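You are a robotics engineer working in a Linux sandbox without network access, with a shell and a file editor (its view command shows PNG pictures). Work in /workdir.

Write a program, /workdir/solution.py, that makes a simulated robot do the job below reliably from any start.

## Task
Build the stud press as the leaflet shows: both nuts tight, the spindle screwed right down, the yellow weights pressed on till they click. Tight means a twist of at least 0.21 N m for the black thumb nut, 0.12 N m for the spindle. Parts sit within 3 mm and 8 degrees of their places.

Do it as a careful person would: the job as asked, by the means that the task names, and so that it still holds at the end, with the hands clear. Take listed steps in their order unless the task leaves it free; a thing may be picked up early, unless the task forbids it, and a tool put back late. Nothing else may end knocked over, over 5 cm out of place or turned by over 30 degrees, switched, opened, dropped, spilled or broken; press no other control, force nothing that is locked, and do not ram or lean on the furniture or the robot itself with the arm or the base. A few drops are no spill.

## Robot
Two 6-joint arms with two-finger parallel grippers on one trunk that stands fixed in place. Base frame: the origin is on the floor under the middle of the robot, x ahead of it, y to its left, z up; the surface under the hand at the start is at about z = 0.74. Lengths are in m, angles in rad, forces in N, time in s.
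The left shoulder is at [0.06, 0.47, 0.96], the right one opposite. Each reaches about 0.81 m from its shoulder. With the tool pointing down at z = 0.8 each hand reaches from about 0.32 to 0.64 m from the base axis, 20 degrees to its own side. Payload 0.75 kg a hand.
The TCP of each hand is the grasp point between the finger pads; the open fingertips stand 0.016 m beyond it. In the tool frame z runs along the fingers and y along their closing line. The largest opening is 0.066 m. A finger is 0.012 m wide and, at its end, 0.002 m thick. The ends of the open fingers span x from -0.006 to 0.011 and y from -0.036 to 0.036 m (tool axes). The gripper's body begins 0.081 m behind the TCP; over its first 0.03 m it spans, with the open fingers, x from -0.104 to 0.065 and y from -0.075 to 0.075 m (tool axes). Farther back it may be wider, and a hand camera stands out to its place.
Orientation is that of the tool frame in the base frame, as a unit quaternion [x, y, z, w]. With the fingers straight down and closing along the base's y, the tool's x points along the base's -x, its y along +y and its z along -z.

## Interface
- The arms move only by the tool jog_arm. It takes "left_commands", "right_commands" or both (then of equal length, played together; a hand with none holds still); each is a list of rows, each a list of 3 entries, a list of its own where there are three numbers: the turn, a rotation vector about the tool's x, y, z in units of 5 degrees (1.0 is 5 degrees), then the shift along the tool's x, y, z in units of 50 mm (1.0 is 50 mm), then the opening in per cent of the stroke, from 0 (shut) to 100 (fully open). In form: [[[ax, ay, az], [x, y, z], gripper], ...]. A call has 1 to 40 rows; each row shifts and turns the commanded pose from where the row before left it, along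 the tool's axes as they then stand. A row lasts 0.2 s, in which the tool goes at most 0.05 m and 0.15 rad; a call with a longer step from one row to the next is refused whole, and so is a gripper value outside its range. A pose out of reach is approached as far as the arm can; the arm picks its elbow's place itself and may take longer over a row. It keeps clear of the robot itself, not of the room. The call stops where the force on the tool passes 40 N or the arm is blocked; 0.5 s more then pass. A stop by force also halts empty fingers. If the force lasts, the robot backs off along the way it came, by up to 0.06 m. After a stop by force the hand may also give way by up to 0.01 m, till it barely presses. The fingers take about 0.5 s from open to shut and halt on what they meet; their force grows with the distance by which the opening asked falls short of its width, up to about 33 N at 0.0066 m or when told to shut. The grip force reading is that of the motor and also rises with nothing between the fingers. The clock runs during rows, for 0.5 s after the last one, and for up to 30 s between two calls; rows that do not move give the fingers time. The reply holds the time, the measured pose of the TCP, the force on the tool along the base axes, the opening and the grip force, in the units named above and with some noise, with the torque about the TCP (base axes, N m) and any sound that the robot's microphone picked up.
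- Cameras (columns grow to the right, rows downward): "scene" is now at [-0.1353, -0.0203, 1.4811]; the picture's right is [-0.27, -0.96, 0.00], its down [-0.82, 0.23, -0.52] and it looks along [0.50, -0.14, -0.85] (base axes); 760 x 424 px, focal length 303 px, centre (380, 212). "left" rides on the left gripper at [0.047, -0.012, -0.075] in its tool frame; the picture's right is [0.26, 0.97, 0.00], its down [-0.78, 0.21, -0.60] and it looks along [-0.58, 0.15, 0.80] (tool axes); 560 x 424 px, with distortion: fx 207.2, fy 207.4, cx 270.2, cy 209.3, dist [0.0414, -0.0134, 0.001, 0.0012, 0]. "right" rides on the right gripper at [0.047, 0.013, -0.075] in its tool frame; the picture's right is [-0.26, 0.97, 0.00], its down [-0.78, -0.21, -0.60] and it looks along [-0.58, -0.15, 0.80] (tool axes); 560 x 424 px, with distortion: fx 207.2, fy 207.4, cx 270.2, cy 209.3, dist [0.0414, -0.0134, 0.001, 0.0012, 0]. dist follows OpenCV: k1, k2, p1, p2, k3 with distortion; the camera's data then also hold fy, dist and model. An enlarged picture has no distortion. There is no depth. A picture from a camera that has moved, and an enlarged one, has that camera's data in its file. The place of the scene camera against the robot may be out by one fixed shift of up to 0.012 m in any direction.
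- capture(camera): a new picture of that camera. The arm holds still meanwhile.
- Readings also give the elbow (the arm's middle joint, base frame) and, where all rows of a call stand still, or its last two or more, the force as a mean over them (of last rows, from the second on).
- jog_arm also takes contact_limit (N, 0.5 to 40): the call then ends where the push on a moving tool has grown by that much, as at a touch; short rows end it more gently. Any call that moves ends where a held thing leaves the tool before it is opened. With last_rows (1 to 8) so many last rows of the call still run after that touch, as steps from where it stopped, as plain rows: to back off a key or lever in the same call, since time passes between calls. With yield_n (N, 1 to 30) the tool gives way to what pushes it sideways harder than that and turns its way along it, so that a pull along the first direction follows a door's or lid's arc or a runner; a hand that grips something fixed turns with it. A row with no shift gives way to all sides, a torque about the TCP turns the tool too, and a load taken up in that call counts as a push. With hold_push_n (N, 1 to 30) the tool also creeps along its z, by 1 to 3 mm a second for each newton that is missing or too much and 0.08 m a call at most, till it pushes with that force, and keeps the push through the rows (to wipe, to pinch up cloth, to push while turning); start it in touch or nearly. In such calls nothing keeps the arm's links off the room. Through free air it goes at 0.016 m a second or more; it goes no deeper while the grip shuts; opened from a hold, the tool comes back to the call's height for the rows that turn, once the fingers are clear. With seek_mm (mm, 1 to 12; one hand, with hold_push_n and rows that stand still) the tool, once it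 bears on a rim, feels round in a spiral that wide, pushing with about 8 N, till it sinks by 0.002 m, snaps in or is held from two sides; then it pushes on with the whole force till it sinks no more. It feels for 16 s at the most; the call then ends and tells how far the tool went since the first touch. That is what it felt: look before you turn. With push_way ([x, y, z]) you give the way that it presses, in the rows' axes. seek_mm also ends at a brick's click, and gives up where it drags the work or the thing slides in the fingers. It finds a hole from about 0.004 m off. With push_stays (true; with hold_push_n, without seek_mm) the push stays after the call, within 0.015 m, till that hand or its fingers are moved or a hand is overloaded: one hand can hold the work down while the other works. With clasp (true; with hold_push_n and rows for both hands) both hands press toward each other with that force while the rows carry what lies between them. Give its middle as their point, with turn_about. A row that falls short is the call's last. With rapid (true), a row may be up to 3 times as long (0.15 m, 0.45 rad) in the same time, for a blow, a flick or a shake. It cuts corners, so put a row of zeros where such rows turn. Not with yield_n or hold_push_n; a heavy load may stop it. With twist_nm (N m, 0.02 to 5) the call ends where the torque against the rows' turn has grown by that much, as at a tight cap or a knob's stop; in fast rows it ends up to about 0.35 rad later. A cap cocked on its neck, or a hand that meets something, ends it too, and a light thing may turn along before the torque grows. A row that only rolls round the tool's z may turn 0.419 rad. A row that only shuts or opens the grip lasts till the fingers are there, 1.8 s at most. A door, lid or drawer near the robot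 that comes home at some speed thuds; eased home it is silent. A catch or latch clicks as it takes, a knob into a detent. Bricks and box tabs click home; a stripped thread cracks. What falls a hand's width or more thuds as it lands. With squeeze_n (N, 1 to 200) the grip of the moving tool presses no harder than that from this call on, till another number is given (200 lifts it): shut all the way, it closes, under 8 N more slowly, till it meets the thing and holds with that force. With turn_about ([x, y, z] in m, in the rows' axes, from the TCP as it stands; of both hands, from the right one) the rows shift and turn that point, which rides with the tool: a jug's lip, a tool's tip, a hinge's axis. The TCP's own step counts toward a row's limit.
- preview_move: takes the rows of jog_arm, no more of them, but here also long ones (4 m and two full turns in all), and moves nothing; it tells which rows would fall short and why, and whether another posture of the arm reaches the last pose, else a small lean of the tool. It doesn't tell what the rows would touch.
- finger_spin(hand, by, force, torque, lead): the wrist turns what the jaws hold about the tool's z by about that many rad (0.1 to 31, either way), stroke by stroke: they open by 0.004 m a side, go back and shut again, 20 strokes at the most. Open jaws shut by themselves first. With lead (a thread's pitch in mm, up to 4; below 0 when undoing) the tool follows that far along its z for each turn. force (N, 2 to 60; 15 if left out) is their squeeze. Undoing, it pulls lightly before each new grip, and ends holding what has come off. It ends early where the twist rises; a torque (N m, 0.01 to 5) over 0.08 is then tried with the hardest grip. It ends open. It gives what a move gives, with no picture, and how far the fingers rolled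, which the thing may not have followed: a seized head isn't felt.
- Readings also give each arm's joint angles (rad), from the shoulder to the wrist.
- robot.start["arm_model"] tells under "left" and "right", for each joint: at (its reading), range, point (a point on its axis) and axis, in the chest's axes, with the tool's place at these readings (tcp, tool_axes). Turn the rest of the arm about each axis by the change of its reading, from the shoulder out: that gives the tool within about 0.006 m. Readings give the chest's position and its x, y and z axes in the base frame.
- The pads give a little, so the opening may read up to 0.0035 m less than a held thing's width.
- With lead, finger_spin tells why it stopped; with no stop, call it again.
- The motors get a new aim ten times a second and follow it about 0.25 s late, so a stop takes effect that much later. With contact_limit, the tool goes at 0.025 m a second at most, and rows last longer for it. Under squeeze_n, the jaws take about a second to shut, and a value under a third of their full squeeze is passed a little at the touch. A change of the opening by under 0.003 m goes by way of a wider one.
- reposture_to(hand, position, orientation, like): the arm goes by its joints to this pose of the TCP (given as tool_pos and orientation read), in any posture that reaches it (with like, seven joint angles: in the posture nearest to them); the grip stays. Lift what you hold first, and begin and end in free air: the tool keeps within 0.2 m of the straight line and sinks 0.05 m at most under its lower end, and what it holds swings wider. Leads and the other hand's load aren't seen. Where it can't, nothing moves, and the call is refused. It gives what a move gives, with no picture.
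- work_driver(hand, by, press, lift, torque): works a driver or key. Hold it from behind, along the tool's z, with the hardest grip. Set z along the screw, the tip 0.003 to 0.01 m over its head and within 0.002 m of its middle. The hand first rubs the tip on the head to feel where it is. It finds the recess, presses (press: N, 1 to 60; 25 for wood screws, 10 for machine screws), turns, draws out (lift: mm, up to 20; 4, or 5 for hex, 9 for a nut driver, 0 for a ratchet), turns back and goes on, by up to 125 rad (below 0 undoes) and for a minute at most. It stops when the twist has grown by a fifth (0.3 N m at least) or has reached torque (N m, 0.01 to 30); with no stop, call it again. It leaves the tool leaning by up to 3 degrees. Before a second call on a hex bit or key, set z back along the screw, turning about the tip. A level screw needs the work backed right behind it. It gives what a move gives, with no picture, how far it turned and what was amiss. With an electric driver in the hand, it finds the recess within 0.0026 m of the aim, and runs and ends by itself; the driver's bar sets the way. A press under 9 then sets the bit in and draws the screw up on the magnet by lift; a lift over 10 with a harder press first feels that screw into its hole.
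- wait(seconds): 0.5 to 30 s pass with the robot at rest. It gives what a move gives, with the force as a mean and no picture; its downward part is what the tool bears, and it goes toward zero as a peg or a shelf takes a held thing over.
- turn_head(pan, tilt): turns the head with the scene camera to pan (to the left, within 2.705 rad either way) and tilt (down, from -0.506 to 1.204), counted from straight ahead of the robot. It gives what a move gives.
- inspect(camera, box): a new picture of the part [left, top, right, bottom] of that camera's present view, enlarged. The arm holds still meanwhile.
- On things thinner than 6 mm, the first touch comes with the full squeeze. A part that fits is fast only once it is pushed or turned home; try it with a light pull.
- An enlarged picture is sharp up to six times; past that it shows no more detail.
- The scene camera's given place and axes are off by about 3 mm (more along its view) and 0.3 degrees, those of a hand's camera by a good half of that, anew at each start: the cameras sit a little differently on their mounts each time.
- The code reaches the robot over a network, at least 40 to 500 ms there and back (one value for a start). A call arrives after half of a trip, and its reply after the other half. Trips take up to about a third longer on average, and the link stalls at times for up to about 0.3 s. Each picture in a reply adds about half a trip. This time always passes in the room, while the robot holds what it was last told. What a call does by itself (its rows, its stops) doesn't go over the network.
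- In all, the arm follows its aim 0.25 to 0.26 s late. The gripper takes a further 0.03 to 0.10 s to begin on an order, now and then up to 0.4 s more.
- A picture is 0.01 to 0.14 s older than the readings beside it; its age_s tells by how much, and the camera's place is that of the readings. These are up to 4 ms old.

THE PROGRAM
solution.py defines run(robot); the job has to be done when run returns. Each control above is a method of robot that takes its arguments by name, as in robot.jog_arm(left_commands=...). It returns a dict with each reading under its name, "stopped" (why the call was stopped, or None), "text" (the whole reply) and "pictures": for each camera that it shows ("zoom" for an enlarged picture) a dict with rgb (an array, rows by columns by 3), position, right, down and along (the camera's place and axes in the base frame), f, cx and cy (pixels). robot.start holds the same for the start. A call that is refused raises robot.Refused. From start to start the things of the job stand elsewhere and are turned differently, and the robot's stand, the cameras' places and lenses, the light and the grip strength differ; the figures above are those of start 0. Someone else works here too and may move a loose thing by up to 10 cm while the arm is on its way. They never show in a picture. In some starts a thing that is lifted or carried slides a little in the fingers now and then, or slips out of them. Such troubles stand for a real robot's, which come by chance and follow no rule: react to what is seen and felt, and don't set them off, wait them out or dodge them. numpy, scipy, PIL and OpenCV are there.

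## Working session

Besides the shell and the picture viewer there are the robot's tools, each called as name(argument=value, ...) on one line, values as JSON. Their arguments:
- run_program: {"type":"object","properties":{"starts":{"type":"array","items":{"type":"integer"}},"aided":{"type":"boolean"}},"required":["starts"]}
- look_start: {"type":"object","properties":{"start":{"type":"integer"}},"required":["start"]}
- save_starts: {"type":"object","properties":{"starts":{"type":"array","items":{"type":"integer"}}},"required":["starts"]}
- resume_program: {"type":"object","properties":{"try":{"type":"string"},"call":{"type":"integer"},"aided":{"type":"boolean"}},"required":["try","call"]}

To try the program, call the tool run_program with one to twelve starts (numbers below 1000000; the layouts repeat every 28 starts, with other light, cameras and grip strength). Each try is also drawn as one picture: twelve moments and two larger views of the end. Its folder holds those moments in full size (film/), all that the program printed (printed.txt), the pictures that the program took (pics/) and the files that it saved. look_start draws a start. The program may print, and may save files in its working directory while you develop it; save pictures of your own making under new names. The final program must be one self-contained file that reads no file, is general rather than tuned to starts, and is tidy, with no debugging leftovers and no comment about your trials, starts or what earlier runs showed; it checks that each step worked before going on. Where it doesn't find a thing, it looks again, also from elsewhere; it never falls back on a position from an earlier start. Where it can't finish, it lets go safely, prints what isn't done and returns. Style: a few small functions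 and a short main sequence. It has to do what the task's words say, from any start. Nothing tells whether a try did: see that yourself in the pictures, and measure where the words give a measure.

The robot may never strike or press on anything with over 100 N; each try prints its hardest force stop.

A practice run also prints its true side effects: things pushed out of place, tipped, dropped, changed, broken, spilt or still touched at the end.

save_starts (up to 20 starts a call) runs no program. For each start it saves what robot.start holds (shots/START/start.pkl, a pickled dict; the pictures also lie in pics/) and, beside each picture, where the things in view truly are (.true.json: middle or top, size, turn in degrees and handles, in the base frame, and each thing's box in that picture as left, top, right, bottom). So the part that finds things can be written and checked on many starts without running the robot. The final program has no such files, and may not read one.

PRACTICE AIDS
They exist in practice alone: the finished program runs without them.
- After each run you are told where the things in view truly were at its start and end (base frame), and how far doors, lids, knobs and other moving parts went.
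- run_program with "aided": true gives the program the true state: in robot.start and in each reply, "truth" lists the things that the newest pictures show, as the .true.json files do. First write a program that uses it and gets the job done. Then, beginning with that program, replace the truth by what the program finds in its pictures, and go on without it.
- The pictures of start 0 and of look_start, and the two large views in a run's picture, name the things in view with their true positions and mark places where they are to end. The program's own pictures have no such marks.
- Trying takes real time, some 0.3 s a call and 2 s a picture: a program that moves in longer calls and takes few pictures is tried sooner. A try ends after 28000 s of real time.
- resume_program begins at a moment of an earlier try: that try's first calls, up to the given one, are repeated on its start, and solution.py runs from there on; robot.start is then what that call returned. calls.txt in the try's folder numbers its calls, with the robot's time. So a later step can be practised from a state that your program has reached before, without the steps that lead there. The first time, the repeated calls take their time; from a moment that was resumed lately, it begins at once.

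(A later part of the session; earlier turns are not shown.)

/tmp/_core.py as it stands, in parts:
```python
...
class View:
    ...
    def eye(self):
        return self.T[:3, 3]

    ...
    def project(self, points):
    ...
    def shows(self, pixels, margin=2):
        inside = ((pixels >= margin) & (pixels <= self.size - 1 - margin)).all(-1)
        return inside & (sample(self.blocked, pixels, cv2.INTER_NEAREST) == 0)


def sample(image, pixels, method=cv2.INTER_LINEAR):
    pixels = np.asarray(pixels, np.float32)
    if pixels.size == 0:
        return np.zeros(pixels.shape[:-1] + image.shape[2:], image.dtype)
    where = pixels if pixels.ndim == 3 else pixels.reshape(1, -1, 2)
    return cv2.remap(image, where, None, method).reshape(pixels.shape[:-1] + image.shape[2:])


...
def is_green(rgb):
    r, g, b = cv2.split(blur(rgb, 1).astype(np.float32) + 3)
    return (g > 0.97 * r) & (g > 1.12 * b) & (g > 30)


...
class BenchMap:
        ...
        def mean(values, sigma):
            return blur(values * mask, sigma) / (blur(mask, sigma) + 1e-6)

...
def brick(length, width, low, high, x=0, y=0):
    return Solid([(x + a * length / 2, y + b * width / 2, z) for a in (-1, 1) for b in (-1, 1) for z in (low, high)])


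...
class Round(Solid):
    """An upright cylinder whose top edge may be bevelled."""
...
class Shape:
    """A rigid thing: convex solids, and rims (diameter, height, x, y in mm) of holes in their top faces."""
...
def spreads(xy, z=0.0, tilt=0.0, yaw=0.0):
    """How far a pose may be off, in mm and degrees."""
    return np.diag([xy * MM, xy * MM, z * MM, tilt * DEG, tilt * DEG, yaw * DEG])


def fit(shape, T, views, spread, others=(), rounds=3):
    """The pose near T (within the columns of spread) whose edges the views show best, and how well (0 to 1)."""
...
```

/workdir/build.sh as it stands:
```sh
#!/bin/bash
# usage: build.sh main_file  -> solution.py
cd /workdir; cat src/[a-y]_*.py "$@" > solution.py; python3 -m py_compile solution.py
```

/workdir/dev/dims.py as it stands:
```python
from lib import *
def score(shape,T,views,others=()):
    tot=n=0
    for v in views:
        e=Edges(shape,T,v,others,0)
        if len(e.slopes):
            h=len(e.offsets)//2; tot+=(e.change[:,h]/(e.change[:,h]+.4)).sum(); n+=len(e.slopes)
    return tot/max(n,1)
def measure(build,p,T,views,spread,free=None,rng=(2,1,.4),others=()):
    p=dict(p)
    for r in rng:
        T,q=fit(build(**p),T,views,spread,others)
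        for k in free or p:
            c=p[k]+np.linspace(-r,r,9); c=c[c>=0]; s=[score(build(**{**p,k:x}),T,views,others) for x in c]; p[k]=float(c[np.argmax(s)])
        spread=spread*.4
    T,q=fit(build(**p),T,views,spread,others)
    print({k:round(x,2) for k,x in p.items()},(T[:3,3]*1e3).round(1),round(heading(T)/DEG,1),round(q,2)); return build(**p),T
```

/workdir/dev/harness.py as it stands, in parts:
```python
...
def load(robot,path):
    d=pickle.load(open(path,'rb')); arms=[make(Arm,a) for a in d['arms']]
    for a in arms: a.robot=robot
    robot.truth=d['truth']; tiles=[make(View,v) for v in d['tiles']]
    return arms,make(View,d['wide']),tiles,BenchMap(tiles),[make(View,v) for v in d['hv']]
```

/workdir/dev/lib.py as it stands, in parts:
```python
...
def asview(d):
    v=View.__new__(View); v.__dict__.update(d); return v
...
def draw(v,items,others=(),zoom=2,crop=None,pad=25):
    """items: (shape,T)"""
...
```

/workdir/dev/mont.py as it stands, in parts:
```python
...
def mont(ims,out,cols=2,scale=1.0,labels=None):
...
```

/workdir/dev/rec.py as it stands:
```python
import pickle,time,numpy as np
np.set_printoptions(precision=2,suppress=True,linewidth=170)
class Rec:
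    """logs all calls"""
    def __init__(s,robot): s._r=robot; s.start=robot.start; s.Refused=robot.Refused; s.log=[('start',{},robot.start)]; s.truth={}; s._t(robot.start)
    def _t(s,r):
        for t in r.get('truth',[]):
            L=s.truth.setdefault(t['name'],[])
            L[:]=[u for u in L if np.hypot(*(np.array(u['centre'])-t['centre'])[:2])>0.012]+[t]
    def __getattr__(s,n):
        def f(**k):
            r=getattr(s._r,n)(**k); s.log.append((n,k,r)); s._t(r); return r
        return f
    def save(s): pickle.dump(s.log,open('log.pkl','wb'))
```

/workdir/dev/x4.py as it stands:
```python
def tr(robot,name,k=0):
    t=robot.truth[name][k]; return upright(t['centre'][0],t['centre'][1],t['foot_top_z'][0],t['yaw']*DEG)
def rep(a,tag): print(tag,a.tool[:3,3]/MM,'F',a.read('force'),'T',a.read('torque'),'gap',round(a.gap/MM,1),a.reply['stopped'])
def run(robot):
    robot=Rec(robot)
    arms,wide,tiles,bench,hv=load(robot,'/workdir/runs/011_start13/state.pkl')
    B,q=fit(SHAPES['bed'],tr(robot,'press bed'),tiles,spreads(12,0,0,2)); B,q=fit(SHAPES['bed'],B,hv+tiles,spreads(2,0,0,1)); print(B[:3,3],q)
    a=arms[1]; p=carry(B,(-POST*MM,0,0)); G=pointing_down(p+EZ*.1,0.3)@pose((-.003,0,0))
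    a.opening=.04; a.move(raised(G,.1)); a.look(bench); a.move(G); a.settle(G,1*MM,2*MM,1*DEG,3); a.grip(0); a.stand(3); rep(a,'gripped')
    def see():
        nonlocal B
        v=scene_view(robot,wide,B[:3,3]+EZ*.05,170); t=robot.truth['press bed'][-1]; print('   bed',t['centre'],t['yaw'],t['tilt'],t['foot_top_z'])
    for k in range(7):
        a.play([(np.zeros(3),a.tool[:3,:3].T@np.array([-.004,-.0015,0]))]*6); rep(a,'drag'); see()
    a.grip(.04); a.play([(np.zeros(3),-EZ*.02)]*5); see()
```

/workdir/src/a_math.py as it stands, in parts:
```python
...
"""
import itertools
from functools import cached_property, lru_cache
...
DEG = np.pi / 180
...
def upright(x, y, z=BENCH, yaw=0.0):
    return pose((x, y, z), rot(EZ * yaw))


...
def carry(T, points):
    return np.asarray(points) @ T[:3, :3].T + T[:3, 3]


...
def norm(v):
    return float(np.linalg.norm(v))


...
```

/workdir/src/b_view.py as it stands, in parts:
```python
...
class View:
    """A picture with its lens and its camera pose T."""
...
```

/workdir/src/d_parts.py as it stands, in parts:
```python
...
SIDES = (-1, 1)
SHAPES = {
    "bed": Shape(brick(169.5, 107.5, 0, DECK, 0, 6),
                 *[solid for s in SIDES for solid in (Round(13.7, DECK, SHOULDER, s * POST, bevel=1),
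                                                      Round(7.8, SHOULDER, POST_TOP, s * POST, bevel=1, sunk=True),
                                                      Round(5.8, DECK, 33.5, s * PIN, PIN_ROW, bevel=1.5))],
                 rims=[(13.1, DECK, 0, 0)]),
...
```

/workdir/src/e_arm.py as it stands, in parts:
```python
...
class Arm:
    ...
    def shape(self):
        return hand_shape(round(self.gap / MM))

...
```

resume_program(try="011_start13", call=39, aided=true)

```text
start 13: the program ran to its end; ended at 109 s after 23 calls; force stops 0; side effects: none; picture: runs/013_start13/film.png
truly, at the start (base frame, m): press bed middle [0.397, 0.015, 0.817], turned 113.0 degrees; black anvil die middle [0.487, 0.193, 0.783], turned -90.0 degrees; white fence bar middle [0.273, 0.095, 0.748], turned 98.0 degrees; ram plate middle [0.312, 0.439, 0.746], turned -6.0 degrees; steel punch die middle [0.43, 0.234, 0.751], turned -88.0 degrees; blue cross bar middle [0.35, 0.286, 0.748], turned -89.0 degrees; red rubber spring middle [0.401, -0.257, 0.762], turned -158.0 degrees; brass guide bush middle [0.321, -0.296, 0.748], turned -115.0 degrees; thick washer middle [0.251, -0.238, 0.755], turned -77.0 degrees; red rubber spring middle [0.425, -0.197, 0.762], turned 113.0 degrees; brass guide bush middle [0.515, -0.233, 0.748], turned 81.0 degrees; thick washer middle [0.305, -0.225, 0.755], turned -77.0 degrees; black thumb nut middle [0.323, -0.12, 0.747], turned -137.0 degrees; black thumb nut middle [0.444, -0.13, 0.747], turned 48.0 degrees; spindle middle [0.487, 0.333, 0.787], turned 0.0 degrees; yellow fly weight middle [0.463, -0.319, 0.753], turned -62.0 degrees
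truly, at the end (base frame, m): press bed middle [0.373, -0.013, 0.817], turned 88.0 degrees; black anvil die middle [0.487, 0.193, 0.783], turned -90.0 degrees; white fence bar middle [0.273, 0.095, 0.748], turned 98.0 degrees; ram plate middle [0.312, 0.439, 0.746], turned -6.0 degrees; steel punch die middle [0.43, 0.234, 0.751], turned -88.0 degrees; blue cross bar middle [0.35, 0.286, 0.748], turned -89.0 degrees; red rubber spring middle [0.401, -0.257, 0.762], turned -158.0 degrees; brass guide bush middle [0.321, -0.296, 0.748], turned -115.0 degrees; thick washer middle [0.251, -0.238, 0.755], turned -77.0 degrees; red rubber spring middle [0.425, -0.197, 0.762], turned 113.0 degrees; brass guide bush middle [0.515, -0.233, 0.748], turned 81.0 degrees; thick washer middle [0.305, -0.225, 0.755], turned -77.0 degrees; black thumb nut middle [0.323, -0.12, 0.747], turned -137.0 degrees; black thumb nut middle [0.444, -0.13, 0.747], turned 48.0 degrees; spindle middle [0.487, 0.333, 0.787], turned 0.0 degrees; yellow fly weight middle [0.463, -0.319, 0.753], turned -62.0 degrees
[0.4  0.02 0.74] 0.4657086541731536
gripped [423.22 -35.96 839.64] F [-0.5 -3.5  1.8] T [-0.02 -0.02  0.06] gap 13.6 None
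drag [415.79 -43.37 840.02] F [15.7 12.9  0. ] T [-0.21 -0.07 -0.06] gap 14.2 None
   bed [0.395, 0.01, 0.817] 109.0 0 [0.74, 0.894]
drag [397.01 -57.16 839.65] F [16.1 11.   0. ] T [-0.14 -0.11  0.04] gap 14.2 None
   bed [0.388, 0.0, 0.817] 101.0 0 [0.74, 0.894]
drag [377.66 -67.6  839.18] F [15.8  9.7  0.1] T [-0.21 -0.07 -0.04] gap 13.7 None
   bed [0.38, -0.008, 0.817] 94.0 0 [0.74, 0.894]
drag [334.78 -73.76 835.49] F [-0.7 -0.6 -0.1] T [0.09 0.03 0.  ] gap 0.2 stopped in row 6 (right hand): the held thing left the tool; the commanded pose is now the measured one
   bed [0.373, -0.013, 0.817] 88.0 0 [0.74, 0.894]
drag [315.39 -83.24 828.89] F [ 3.2  3.9 -2.2] T [-0.03  0.03  0.02] gap 0.2 None
   bed [0.373, -0.013, 0.817] 88.0 0 [0.74, 0.894]
drag [290.73 -90.98 828.99] F [ 3.   4.7 -1.3] T [-0.02  0.01  0.01] gap 0.2 None
   bed [0.373, -0.013, 0.817] 88.0 0 [0.74, 0.894]
drag [266.91 -99.01 828.63] F [ 2.7  4.  -1.6] T [-0.02  0.03  0.03] gap 0.2 None
   bed [0.373, -0.013, 0.817] 88.0 0 [0.74, 0.894]
   bed [0.373, -0.013, 0.817] 88.0 0 [0.74, 0.894]
```

```bash
cd /workdir && sed -i 's/pointing_down(p+EZ\*.1,0.3)/pointing_down(p+EZ*.1,0.36-np.pi\/2)/; s/for k in range(7)/for k in range(8)/' dev/x4.py && ./build.sh dev/harness.py dev/x4.py
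```

```text
(no output)
```

resume_program(try="011_start13", call=39, aided=true)

```text
start 13: the program ran to its end; ended at 112 s after 26 calls; force stops 0; side effects: none; picture: runs/014_start13/film.png
truly, at the start (base frame, m): press bed middle [0.397, 0.015, 0.817], turned 113.0 degrees; black anvil die middle [0.487, 0.193, 0.783], turned -90.0 degrees; white fence bar middle [0.273, 0.095, 0.748], turned 98.0 degrees; ram plate middle [0.312, 0.439, 0.746], turned -6.0 degrees; steel punch die middle [0.43, 0.234, 0.751], turned -88.0 degrees; blue cross bar middle [0.35, 0.286, 0.748], turned -89.0 degrees; red rubber spring middle [0.401, -0.257, 0.762], turned -158.0 degrees; brass guide bush middle [0.321, -0.296, 0.748], turned -115.0 degrees; thick washer middle [0.251, -0.238, 0.755], turned -77.0 degrees; red rubber spring middle [0.425, -0.197, 0.762], turned 113.0 degrees; brass guide bush middle [0.515, -0.233, 0.748], turned 81.0 degrees; thick washer middle [0.305, -0.225, 0.755], turned -77.0 degrees; black thumb nut middle [0.323, -0.12, 0.747], turned -137.0 degrees; black thumb nut middle [0.444, -0.13, 0.747], turned 48.0 degrees; spindle middle [0.487, 0.333, 0.787], turned 0.0 degrees; yellow fly weight middle [0.463, -0.319, 0.753], turned -62.0 degrees
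truly, at the end (base frame, m): press bed middle [0.302, -0.068, 0.817], turned 37.0 degrees; black anvil die middle [0.487, 0.193, 0.783], turned -90.0 degrees; white fence bar middle [0.273, 0.095, 0.748], turned 98.0 degrees; ram plate middle [0.312, 0.439, 0.746], turned -6.0 degrees; steel punch die middle [0.43, 0.234, 0.751], turned -88.0 degrees; blue cross bar middle [0.35, 0.286, 0.748], turned -89.0 degrees; red rubber spring middle [0.401, -0.257, 0.762], turned -158.0 degrees; brass guide bush middle [0.321, -0.296, 0.748], turned -115.0 degrees; thick washer middle [0.251, -0.238, 0.755], turned -77.0 degrees; red rubber spring middle [0.425, -0.197, 0.762], turned 113.0 degrees; thick washer middle [0.305, -0.225, 0.755], turned -77.0 degrees; black thumb nut middle [0.268, -0.176, 0.747], turned -65.0 degrees; black thumb nut middle [0.444, -0.13, 0.747], turned 48.0 degrees; spindle middle [0.487, 0.333, 0.787], turned 0.0 degrees; yellow fly weight middle [0.463, -0.319, 0.753], turned -62.0 degrees; washer rest middle [0.278, -0.232, 0.748], turned -77.0 degrees
[0.4  0.02 0.74] 0.4657086541731536
gripped [419.57 -40.24 842.01] F [ 0.9  0.7 -0.3] T [-0.02 -0.14 -0.04] gap 13.6 None
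drag [409.88 -50.74 842.4 ] F [11.5 12.2  0.5] T [-0.1   0.24  0.03] gap 13.7 None
   bed [0.393, 0.008, 0.817] 107.0 0 [0.74, 0.894]
drag [393.06 -64.39 842.58] F [13.1  8.9  1. ] T [-0.13  0.27  0.  ] gap 13.6 None
   bed [0.385, -0.002, 0.817] 99.0 0 [0.74, 0.894]
drag [372.83 -76.17 842.7 ] F [12.2  7.8 -0.3] T [-0.09  0.15 -0.1 ] gap 13.7 None
   bed [0.374, -0.012, 0.817] 89.0 0 [0.74, 0.894]
drag [349.45 -84.75 842.97] F [13.2  7.1 -0.2] T [-0.08  0.19 -0.06] gap 13.6 None
   bed [0.361, -0.02, 0.817] 79.0 0 [0.74, 0.894]
drag [324.96 -91.34 843.1 ] F [13.5  8.1  0.1] T [-0.15  0.28 -0.07] gap 13.7 None
   bed [0.346, -0.027, 0.817] 68.0 0 [0.74, 0.894]
drag [303.   -99.81 843.74] F [14.6  7.5 -0.7] T [-0.11  0.23 -0.1 ] gap 14.1 None
   bed [0.333, -0.038, 0.817] 58.0 0 [0.74, 0.894]
drag [ 281.38 -108.09  844.12] F [14.9  7.1 -6.9] T [-0.15  0.21 -0.16] gap 14.1 None
   bed [0.32, -0.051, 0.817] 49.0 0 [0.74, 0.894]
drag [ 259.01 -117.15  845.24] F [14.8  4.9 -6.2] T [-0.14  0.16 -0.18] gap 13.7 None
   bed [0.305, -0.064, 0.817] 39.0 0 [0.74, 0.894]
   bed [0.302, -0.068, 0.817] 37.0 0 [0.74, 0.894]
```

```bash
cd /workdir
cat >> src/b_view.py <<'E'

def stitched(wide, tiles):
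    """One view, five times as fine as the wide one, from enlarged pictures of the same camera."""
    spans = [np.array([wide.centre + (corner - tile.centre) * wide.focal / tile.focal
                       for corner in (np.zeros(2), tile.size - 1)]) * 5 for tile in tiles]
    origin = np.min(spans, (0, 1))
    size = tuple((np.max(spans, (0, 1)) - origin).astype(int) + 1)
    view = copy.copy(wide)
    view.focal, view.centre, view.size = 5 * wide.focal, 5 * wide.centre - origin, np.array(size)

    def placed(source, image):
        scale = view.focal / source.focal
        warp = np.column_stack([np.diag(scale), view.centre - scale * source.centre])
        return cv2.warpAffine(image.astype(np.float32), warp, size)

    coarse, total, weights = placed(wide, wide.rgb), 0, 0
    for tile in tiles:
        inside = cv2.distanceTransform(np.pad(np.ones(tile.rgb.shape[:2], np.uint8), 1), cv2.DIST_C, 3)[1:-1, 1:-1]
        weight, rgb = placed(tile, np.clip(inside - 1, 0, 15))[..., None], placed(tile, tile.rgb)
        total, weights = total + weight * rgb * (weight * coarse).sum((0, 1)) / (weight * rgb).sum((0, 1)), weights + weight
    view.rgb = np.where(weights > 0, total / np.maximum(weights, 1e-6), coarse).clip(0, 255).astype(np.uint8)
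    view.blocked = np.zeros(view.rgb.shape[:2], np.uint8)
    return view

E
sed -i 's/^import itertools/import copy\nimport itertools/' src/a_math.py
cat > dev/data.py <<'E'
from lib import *
def survey(s):
    o=pickle.load(open(glob.glob(f'runs/00[45]_start{s}/survey.pkl')[0],'rb'))
    vs=[View(list(r['pictures'].values())[0]) for r in o]; tr={}
    for r in o:
        for t in r.get('truth',[]):
            L=tr.setdefault(t['name'],[])
            if not any(u['centre']==t['centre'] for u in L): L.append(t)
    return vs[0],stitched(vs[0],vs[1:]),tr
E
cat > /tmp/d1.py <<'E'
from data import *
t=time.time(); w,v,tr=survey(10); print(time.time()-t,v.size); print({k:(len(L),L[0]['size']) for k,L in tr.items()})
cv2.imwrite('pics/m.png',cv2.resize(v.rgb[...,::-1],None,fx=.8,fy=.8,interpolation=cv2.INTER_AREA))
for s in range(14):
    w,v,tr=survey(s); print(s,w.focal[0].round(),w.eye,[(k,t['centre'][:2],t['yaw']) for k,L in tr.items() for t in L if 'rest' in k or 'leaf' in k or 'rack' in k or 'block' in k])
E
./py /tmp/d1.py
```

```text
1.1296467781066895 [2115  665]
{'press bed': (1, [0.17, 0.108, 0.154]), 'black anvil die': (1, [0.024, 0.024, 0.025]), 'white fence bar': (1, [0.084, 0.018, 0.016]), 'ram plate': (1, [0.152, 0.038, 0.012]), 'steel punch die': (1, [0.022, 0.022, 0.05]), 'blue cross bar': (1, [0.152, 0.032, 0.016]), 'red rubber spring': (2, [0.026, 0.026, 0.045]), 'brass guide bush': (2, [0.027, 0.027, 0.017]), 'thick washer': (2, [0.022, 0.022, 0.004]), 'black thumb nut': (2, [0.028, 0.028, 0.014]), 'spindle': (1, [0.116, 0.022, 0.083]), 'yellow fly weight': (1, [0.03, 0.03, 0.026])}
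0 303.0 [-0.12 -0.    1.49] []
1 287.0 [-0.12  0.    1.49] []
2 274.0 [-0.12  0.    1.49] []
3 349.0 [-0.12 -0.    1.49] []
4 269.0 [-0.12  0.    1.49] []
5 275.0 [-0.12  0.    1.49] []
6 284.0 [-0.12 -0.    1.49] []
7 300.0 [-0.12  0.    1.49] []
8 264.0 [-0.12 -0.    1.49] []
9 297.0 [-0.12 -0.    1.49] []
10 276.0 [-0.12  0.    1.49] []
11 269.0 [-0.12  0.    1.49] []
12 320.0 [-0.12 -0.    1.49] []
13 259.0 [-0.12 -0.    1.49] []
```

View /workdir/pics/m.png

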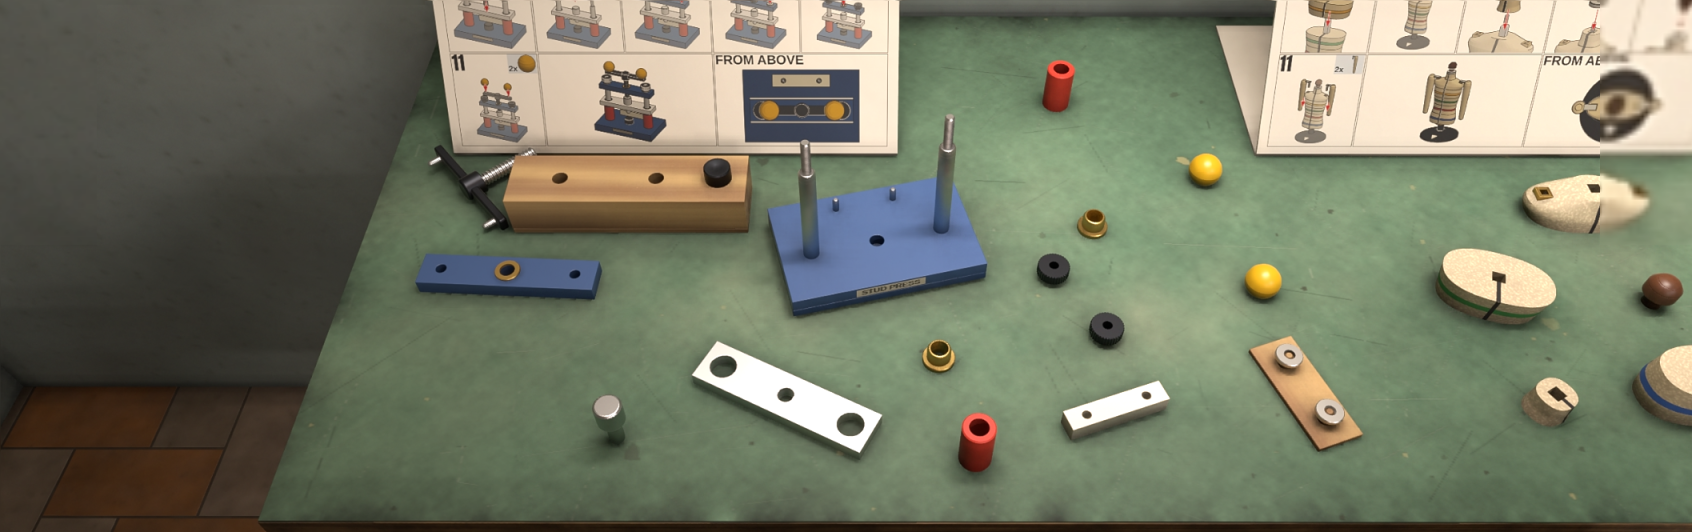

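```bash
cd /workdir && cat > /tmp/d2.py <<'E'
from dims import *
d=pickle.load(open('runs/011_start10/state.pkl','rb')); wide=asview(d['wide']); hv=[asview(v) for v in d['hv']]; sc=stitched(wide,[asview(v) for v in d['tiles']]); Tr=d['truth']
def ray(v,px,z=.74): r=v.T[:3,:3]@np.r_[(np.array(px)-v.centre)/v.focal,1]; return v.eye+r*(z-v.eye[2])/r[2]
w=[np.array(t['centre']) for t in Tr['thick washer']]; print(w,Tr.keys())
ims=[]
def go(build,p,T,vs,sp,show,**k):
    s,T=measure(build,p,T,vs,sp,**k); ims.extend(draw(v,[(s,T)],crop=(530,400)) for v in show)
c=(w[0]+w[1])/2
go(lambda L,W,H,S,z:Shape(brick(L,W,0,H),*[Round(22,z,z+4,s*S,bevel=.6) for s in SIDES],rims=[(9,z+4,s*S,0) for s in SIDES]),dict(L=92,W=36,H=3,S=28,z=13),upright(c[0],c[1],.74,20*DEG),[sc]+hv[6:],spreads(8,0,0,3),[sc,hv[6]],rng=(4,2,.7))
go(lambda L,W,H,a,b,c,h:Shape(brick(L,W,0,H),Round(24,H,H+14,c,bevel=1),rims=[(h,H,-a,0),(h,H,b,0)]),dict(L=210,W=56,H=42,a=62,b=24,c=78,h=13),upright(.56,.208,.74,-90*DEG),[sc]+hv[:6],spreads(8,0,0,3),[sc,hv[1]],rng=(4,2,.7))
ims.append(cv2.resize(wide.rgb[40:240,190:455],None,fx=2,fy=2)); ims.append(hv[2].rgb[:400,:530])
mont(ims,'pics/m.png',3)
E
./py /tmp/d2.py
```

```text
[array([ 0.34, -0.36,  0.76]), array([ 0.39, -0.34,  0.76])] dict_keys(['press bed', 'black anvil die', 'white fence bar', 'ram plate', 'steel punch die', 'blue cross bar', 'red rubber spring', 'brass guide bush', 'thick washer', 'black thumb nut', 'spindle', 'yellow fly weight'])Traceback (most recent call last):
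  File "/tmp/d2.py", line 9, in <module>
    go(lambda L,W,H,S,z:Shape(brick(L,W,0,H),*[Round(22,z,z+4,s*S,bevel=.6) for s in SIDES],rims=[(9,z+4,s*S,0) for s in SIDES]),dict(L=92,W=36,H=3,S=28,z=13),upright(c[0],c[1],.74,20*DEG),[sc]+hv[6:],spreads(8,0,0,3),[sc,hv[6]],rng=(4,2,.7))
    ~~^^^^^^^^^^^^^^^^^^^^^^^^^^^^^^^^^^^^^^^^^^^^^^^^^^^^^^^^^^^^^^^^^^^^^^^^^^^^^^^^^^^^^^^^^^^^^^^^^^^^^^^^^^^^^^^^^^^^^^^^^^^^^^^^^^^^^^^^^^^^^^^^^^^^^^^^^^^^^^^^^^^^^^^^^^^^^^^^^^^^^^^^^^^^^^^^^^^^^^^^^^^^^^^^^^^^^^^^^^^^^^^^^^^^^^^^^^^^
  File "/tmp/d2.py", line 7, in go
    s,T=measure(build,p,T,vs,sp,**k); ims.extend(draw(v,[(s,T)],crop=(530,400)) for v in show)
        ~~~~~~~^^^^^^^^^^^^^^^^^^^^^
  File "/workdir/dev/dims.py", line 14, in measure
    c=p[k]+np.linspace(-r,r,9); c=c[c>=0]; s=[score(build(**{**p,k:x}),T,views,others) for x in c]; p[k]=float(c[np.argmax(s)])
                                                    ~~~~~^^^^^^^^^^^^^
  File "/tmp/d2.py", line 9, in <lambda>
    go(lambda L,W,H,S,z:Shape(brick(L,W,0,H),*[Round(22,z,z+4,s*S,bevel=.6) for s in SIDES],rims=[(9,z+4,s*S,0) for s in SIDES]),dict(L=92,W=36,H=3,S=28,z=13),upright(c[0],c[1],.74,20*DEG),[sc]+hv[6:],spreads(8,0,0,3),[sc,hv[6]],rng=(4,2,.7))
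                              ~~~~~^^^^^^^^^
  File "/tmp/_core.py", line 328, in brick
    return Solid([(x + a * length / 2, y + b * width / 2, z) for a in (-1, 1) for b in (-1, 1) for z in (low, high)])
  File "/tmp/_core.py", line 304, in __init__
    hull = ConvexHull(self.corners)
  File "scipy/spatial/_qhull.pyx", line 2492, in scipy.spatial._qhull.ConvexHull.__init__
  File "scipy/spatial/_qhull.pyx", line 356, in scipy.spatial._qhull._Qhull.__init__
scipy.spatial._qhull.QhullError: QH6154 Qhull precision error: Initial simplex is flat (facet 1 is coplanar with the interior point)

While executing:  | qhull i Qt
Options selected for Qhull 2020.2.r 2020/08/31:
  run-id 277091471  incidence  Qtriangulate  _pre-merge  _zero-centrum
  _max-width 0.096  Error-roundoff 5.6e-17  _one-merge 3.9e-16
  _near-inside 2e-15  Visible-distance 1.1e-16  U-max-coplanar 1.1e-16
  Width-outside 2.2e-16  _wide-facet 6.7e-16  _maxoutside 4.5e-16

precision problems (corrected unless 'Q0' or an error)
      2 degenerate hyperplanes recomputed with gaussian elimination
      2 nearly singular or axis-parallel hyperplanes
      2 zero divisors during back substitute
      3 zero divisors during gaussian elimination

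The input to qhull appears to be less than 3 dimensional, or a
computation has overflowed.

Qhull could not construct a clearly convex simplex from points:
- p1(v4): -0.048 -0.019     0
- p2(v3): -0.048 0.019     0
- p4(v2): 0.048 -0.019     0
- p0(v1): -0.048 -0.019     0

The center point is coplanar with a facet, or a vertex is coplanar
with a neighboring facet.  The maximum round off error for
computing distances is 5.6e-17.  The center point, facets and distances
to the center point are as follows:

center point   -0.024  -0.0095        0

facet p2 p4 p0 distance=    0
facet p1 p4 p0 distance= -0.0095
facet p1 p2 p0 distance= -0.024
facet p1 p2 p4 distance=    0

These points either have a maximum or minimum x-coordinate, or
they maximize the determinant for k coordinates.  Trial points
are first selected from points that maximize a coordinate.

The min and max coordinates for each dimension are:
  0:    -0.048     0.048  difference= 0.096
  1:    -0.019     0.019  difference= 0.038
  2:         0         0  difference=    0

If the input should be full dimensional, you have several options that
may determine an initial simplex:
  - use 'QJ'  to joggle the input and make it full dimensional
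  - use 'QbB' to scale the points to the unit cube
  - use 'QR0' to randomly rotate the input for different maximum points
  - use 'Qs'  to search all points for the initial simplex
  - use 'En'  to specify a maximum roundoff error less than 5.6e-17.
  - trace execution with 'T3' to see the determinant for each point.

If the input is lower dimensional:
  - use 'QJ' to joggle the input and make it full dimensional
  - use 'Qbk:0Bk:0' to delete coordinate k from the input.  You should
    pick the coordinate with the least range.  The hull will have the
    correct topology.
  - determine the flat containing the points, rotate the points
    into a coordinate plane, and delete the other coordinates.
  - add one or more points to make the input full dimensional.
```

View /workdir/pics/m.png

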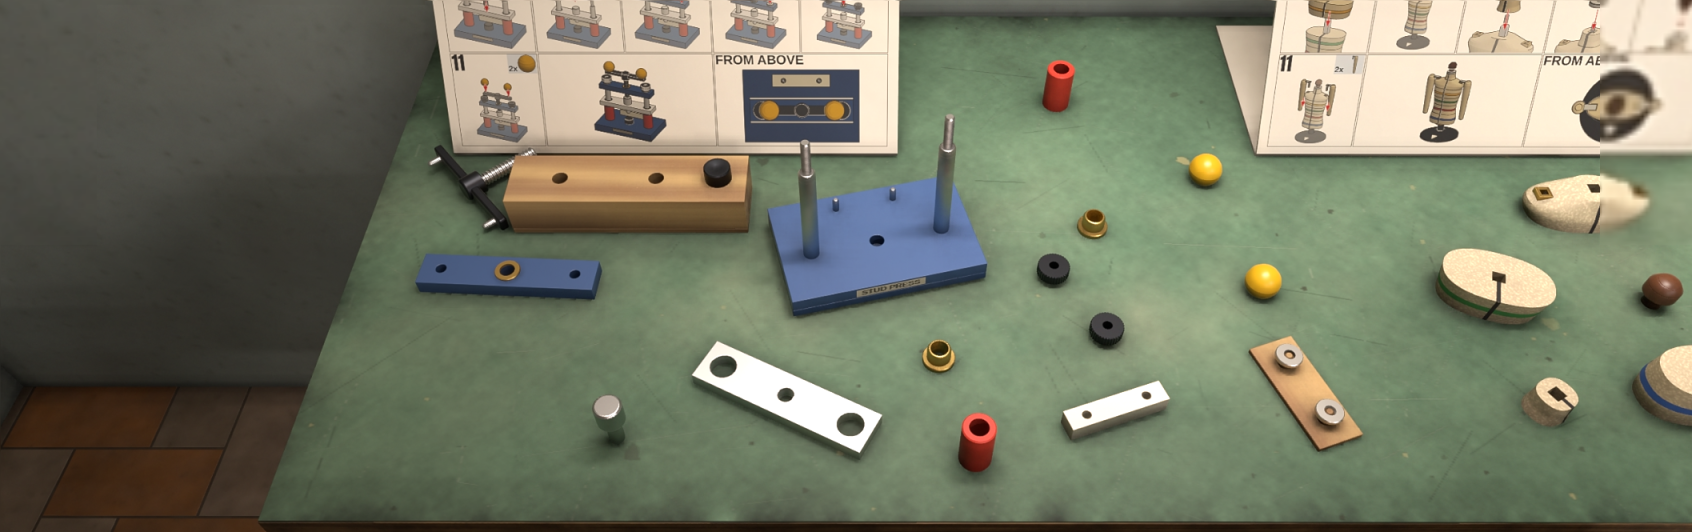

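```bash
cd /workdir && sed -i 's/c=c\[c>=0\]/c=c[c>=0.2]/' dev/dims.py && ./py /tmp/d2.py 2>&1 | tail -4 | cut -c1-250
```

```text
[array([ 0.34, -0.36,  0.76]), array([ 0.39, -0.34,  0.76])] dict_keys(['press bed', 'black anvil die', 'white fence bar', 'ram plate', 'steel punch die', 'blue cross bar', 'red rubber spring', 'brass guide bush', 'thick washer', 'black thumb nut', '
{'L': 98.7, 'W': 39.17, 'H': 4.65, 'S': 28.0, 'z': 13.32} [ 363.1 -348.9  740. ] 19.9 0.48
{'L': 209.35, 'W': 55.67, 'H': 41.5, 'a': 60.0, 'b': 24.85, 'c': 79.67, 'h': 13.0} [560.  210.6 740. ] -90.0 0.54
```

View /workdir/pics/m.png

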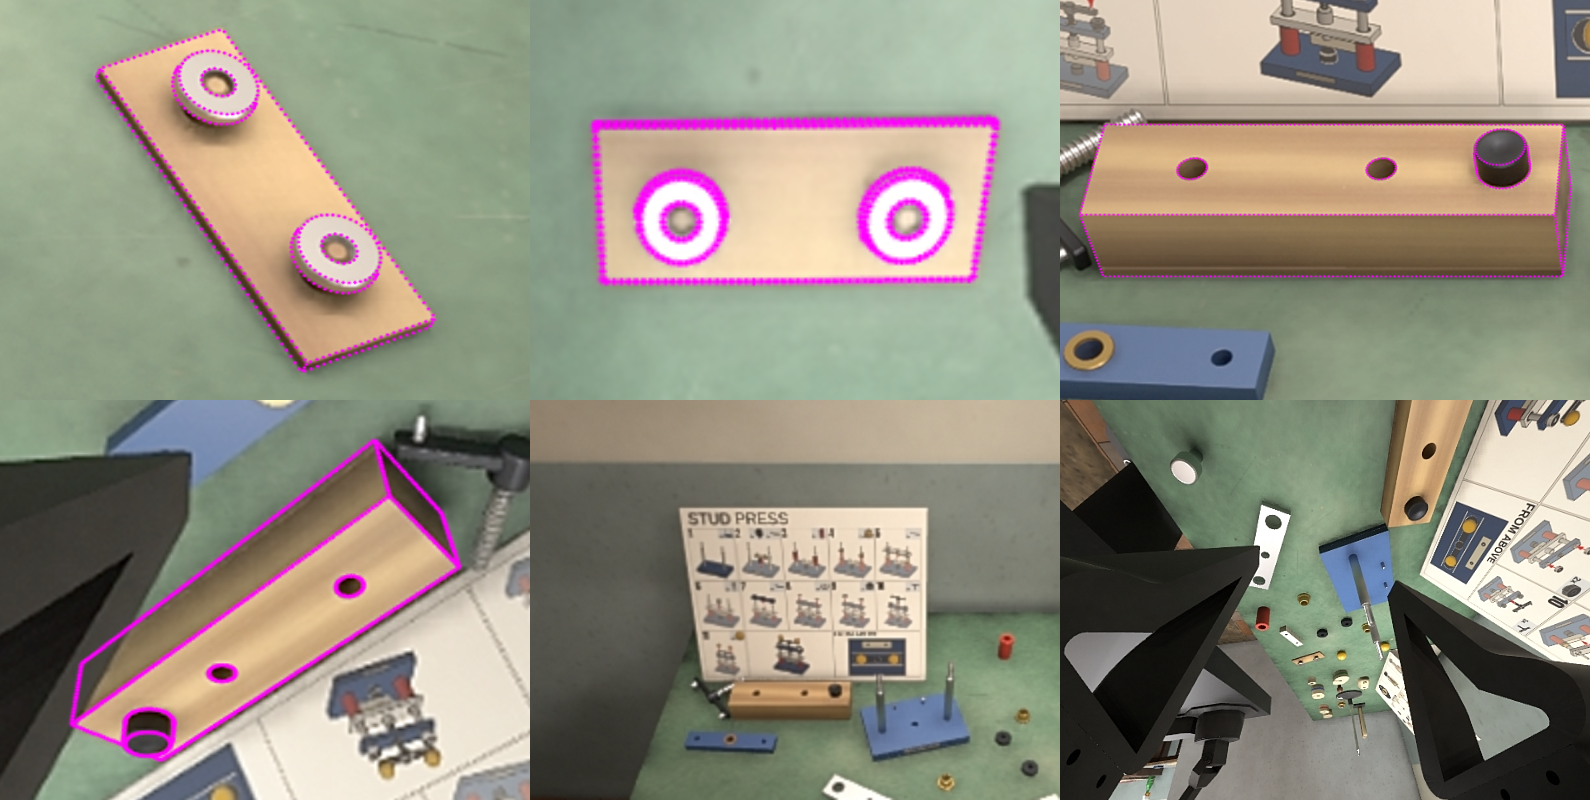

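```bash
cd /workdir && cat > /tmp/d3.py <<'E'
from data import *
d=pickle.load(open('runs/011_start10/state.pkl','rb')); wide=asview(d['wide'])
def ray(v,px): return v.T[:3,:3]@np.r_[(np.array(px)-v.centre)/v.focal,1]
def on(v,px,z): r=ray(v,px); return v.eye+r*(z-v.eye[2])/r[2]
a,b=on(wide,(272.5,180.5),.74),on(wide,(388,180.5),.74); print(a*1e3,b*1e3,norm(a-b))
for z in (1.0,1.03,1.06): c,e=on(wide,(265,93.5),z),on(wide,(388.5,94),z); print(c*1e3,e*1e3,norm(c-e))
K={'press bed':'bed','black anvil die':'anvil','white fence bar':'fence','ram plate':'ram plate','steel punch die':'punch','blue cross bar':'cross bar','red rubber spring':'spring','brass guide bush':'bush','thick washer':'washer','black thumb nut':'nut','spindle':'spindle','yellow fly weight':'weight'}
def feats(v):
    L=v.tone; g=is_green(v.rgb); F=L-np.median(L[g],0)
    return np.dstack([F[...,0]-F[...,1],F[...,2]-F[...,1],F.mean(-1)]),g
S={}
def take(v,tr,tag,rng):
    F,g=feats(v); S.setdefault(('bench',tag),[]).append(F[cv2.erode(g.astype(np.uint8),np.ones((9,9)))>0][::200])
    for n,k in K.items():
        for t in tr.get(n,[]):
            if t['tilt']>5: continue
            T=upright(*t['centre'][:2],t['foot_top_z'][0],t['yaw']*DEG)
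            if not v.shows(v.project(T[None,:3,3]),25)[0] or norm(T[:3,3]-v.eye)>(2 if tag=='s' else .35): continue
            T,q=fit(SHAPES[k],T,[v],spreads(rng,0,0,1))
            m=np.zeros(g.shape,np.uint8); cv2.fillConvexPoly(m,cv2.convexHull(v.project(carry(T,SHAPES[k].solids[0].corners)).round().astype(np.int32)),1)
            m=(cv2.erode(m,np.ones((3,3)))>0)&(v.blocked==0); P=F[m]
            if len(P)>20: S.setdefault((k,tag),[]).append(P[np.random.randint(len(P),size=200)])
    if 'black anvil die' in tr:
        c=np.array(tr['black anvil die'][0]['centre']); p=v.project(c+np.c_[np.random.uniform(-.01,.01,200),np.random.uniform(.03,.12,200),np.zeros(200)]); p=p[v.shows(p)]
        if len(p): S.setdefault(('wood',tag),[]).append(sample(F,p))
for s in range(14):
    w,v,tr=survey(s); take(v,tr,'s',14)
for s in (10,13):
    d=pickle.load(open(f'runs/011_start{s}/state.pkl','rb'))
    for v in d['hv']:
        v=asview(v); v.blocked=cv2.dilate(cv2.morphologyEx((v.rgb.max(-1)<60).astype(np.uint8),cv2.MORPH_OPEN,np.ones((25,25),np.uint8)),np.ones((7,7),np.uint8)); take(v,d['truth'],'h',10)
pickle.dump(S,open('/tmp/S.pkl','wb'))
for k in sorted(S):
    P=np.vstack(S[k]); q=np.percentile(P,[10,50,90],axis=0).T; print(f'{k[0]:10s}{k[1]} {len(S[k]):3d}  r-g',q[0],' b-g',q[1],' lum',q[2])
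E
./py /tmp/d3.py 2>&1 | tail -34 | cut -c1-200
```

```text
[631.35 408.57 740.  ] [631.43 -30.69 740.  ] 0.43926439313439547
[ 789.94  393.36 1000.  ] [ 786.46  -29.34 1000.  ] 0.4227164422116539
[ 734.35  369.14 1030.  ] [ 731.09  -27.63 1030.  ] 0.396776252220427
[ 678.76  344.91 1060.  ] [ 675.71  -25.92 1060.  ] 0.3708360622292
anvil     h   3  r-g [0.15 0.17 0.33]  b-g [-0.08  0.18  0.22]  lum [-1.06 -0.56 -0.05]
anvil     s  14  r-g [0.16 0.2  0.35]  b-g [-0.07  0.14  0.21]  lum [-1.3  -0.71 -0.1 ]
bed       h   2  r-g [-0.05  0.    0.07]  b-g [0.33 0.41 0.45]  lum [-0.18  0.23  0.37]
bed       s  14  r-g [-0.07 -0.02  0.01]  b-g [0.37 0.46 0.49]  lum [-0.58  0.11  0.19]
bench     h  24  r-g [-0.03  0.01  0.05]  b-g [-0.02  0.01  0.04]  lum [-0.21  0.07  0.25]
bench     s  14  r-g [-0.03  0.01  0.04]  b-g [-0.02 -0.    0.02]  lum [-0.26  0.02  0.18]
bush      h   6  r-g [0.16 0.21 0.29]  b-g [-0.46 -0.19  0.02]  lum [-0.69 -0.18  0.46]
bush      s  28  r-g [0.21 0.29 0.4 ]  b-g [-0.55 -0.41 -0.19]  lum [-0.95 -0.42  0.25]
cross bar h   5  r-g [-0.04  0.02  0.11]  b-g [0.22 0.37 0.43]  lum [-0.33  0.17  0.54]
cross bar s  14  r-g [-0.09 -0.02  0.02]  b-g [0.37 0.45 0.48]  lum [-0.94 -0.09  0.12]
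fence     h   5  r-g [0.16 0.17 0.19]  b-g [0.06 0.13 0.18]  lum [-0.03  0.63  0.65]
fence     s  14  r-g [0.12 0.17 0.21]  b-g [0.03 0.1  0.21]  lum [-0.36  0.55  0.75]
nut       h   7  r-g [0.05 0.14 0.18]  b-g [0.05 0.21 0.22]  lum [-1.03 -0.31  0.09]
nut       s  26  r-g [0.01 0.15 0.17]  b-g [0.03 0.21 0.23]  lum [-1.33 -0.44 -0.2 ]
punch     h   3  r-g [-0.02  0.14  0.19]  b-g [-0.    0.13  0.18]  lum [-0.39  0.2   0.81]
punch     s  11  r-g [-0.01  0.17  0.2 ]  b-g [-0.02  0.1   0.16]  lum [-0.49 -0.01  0.41]
ram plate h   3  r-g [0.11 0.16 0.18]  b-g [0.09 0.15 0.18]  lum [-0.13  0.51  0.73]
ram plate s  13  r-g [0.04 0.16 0.19]  b-g [0.03 0.15 0.2 ]  lum [-0.6   0.47  0.74]
spindle   h   3  r-g [0.11 0.13 0.18]  b-g [0.09 0.16 0.21]  lum [-0.63 -0.43 -0.16]
spindle   s   2  r-g [0.1  0.16 0.2 ]  b-g [0.09 0.19 0.21]  lum [-1.26 -0.77 -0.6 ]
spring    h   6  r-g [0.56 0.8  1.17]  b-g [-0.02  0.05  0.11]  lum [-1.14 -0.44  0.28]
spring    s  28  r-g [0.77 0.96 1.11]  b-g [-0.05 -0.01  0.07]  lum [-1.1  -0.67  0.09]
washer    h  10  r-g [0.18 0.21 0.29]  b-g [-0.    0.12  0.17]  lum [-0.02  0.35  0.59]
washer    s  28  r-g [0.16 0.23 0.37]  b-g [-0.11  0.07  0.2 ]  lum [-0.3   0.29  0.64]
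weight    h   6  r-g [0.25 0.34 0.38]  b-g [-0.99 -0.81 -0.5 ]  lum [-0.1   0.14  0.35]
weight    s  14  r-g [0.2  0.37 0.4 ]  b-g [-1.07 -0.93 -0.54]  lum [-0.48  0.07  0.34]
wood      h  14  r-g [0.29 0.34 0.37]  b-g [-0.15 -0.12 -0.07]  lum [0.13 0.34 0.52]
wood      s  14  r-g [0.34 0.35 0.38]  b-g [-0.15 -0.12 -0.1 ]  lum [-0.29  0.22  0.34]
```

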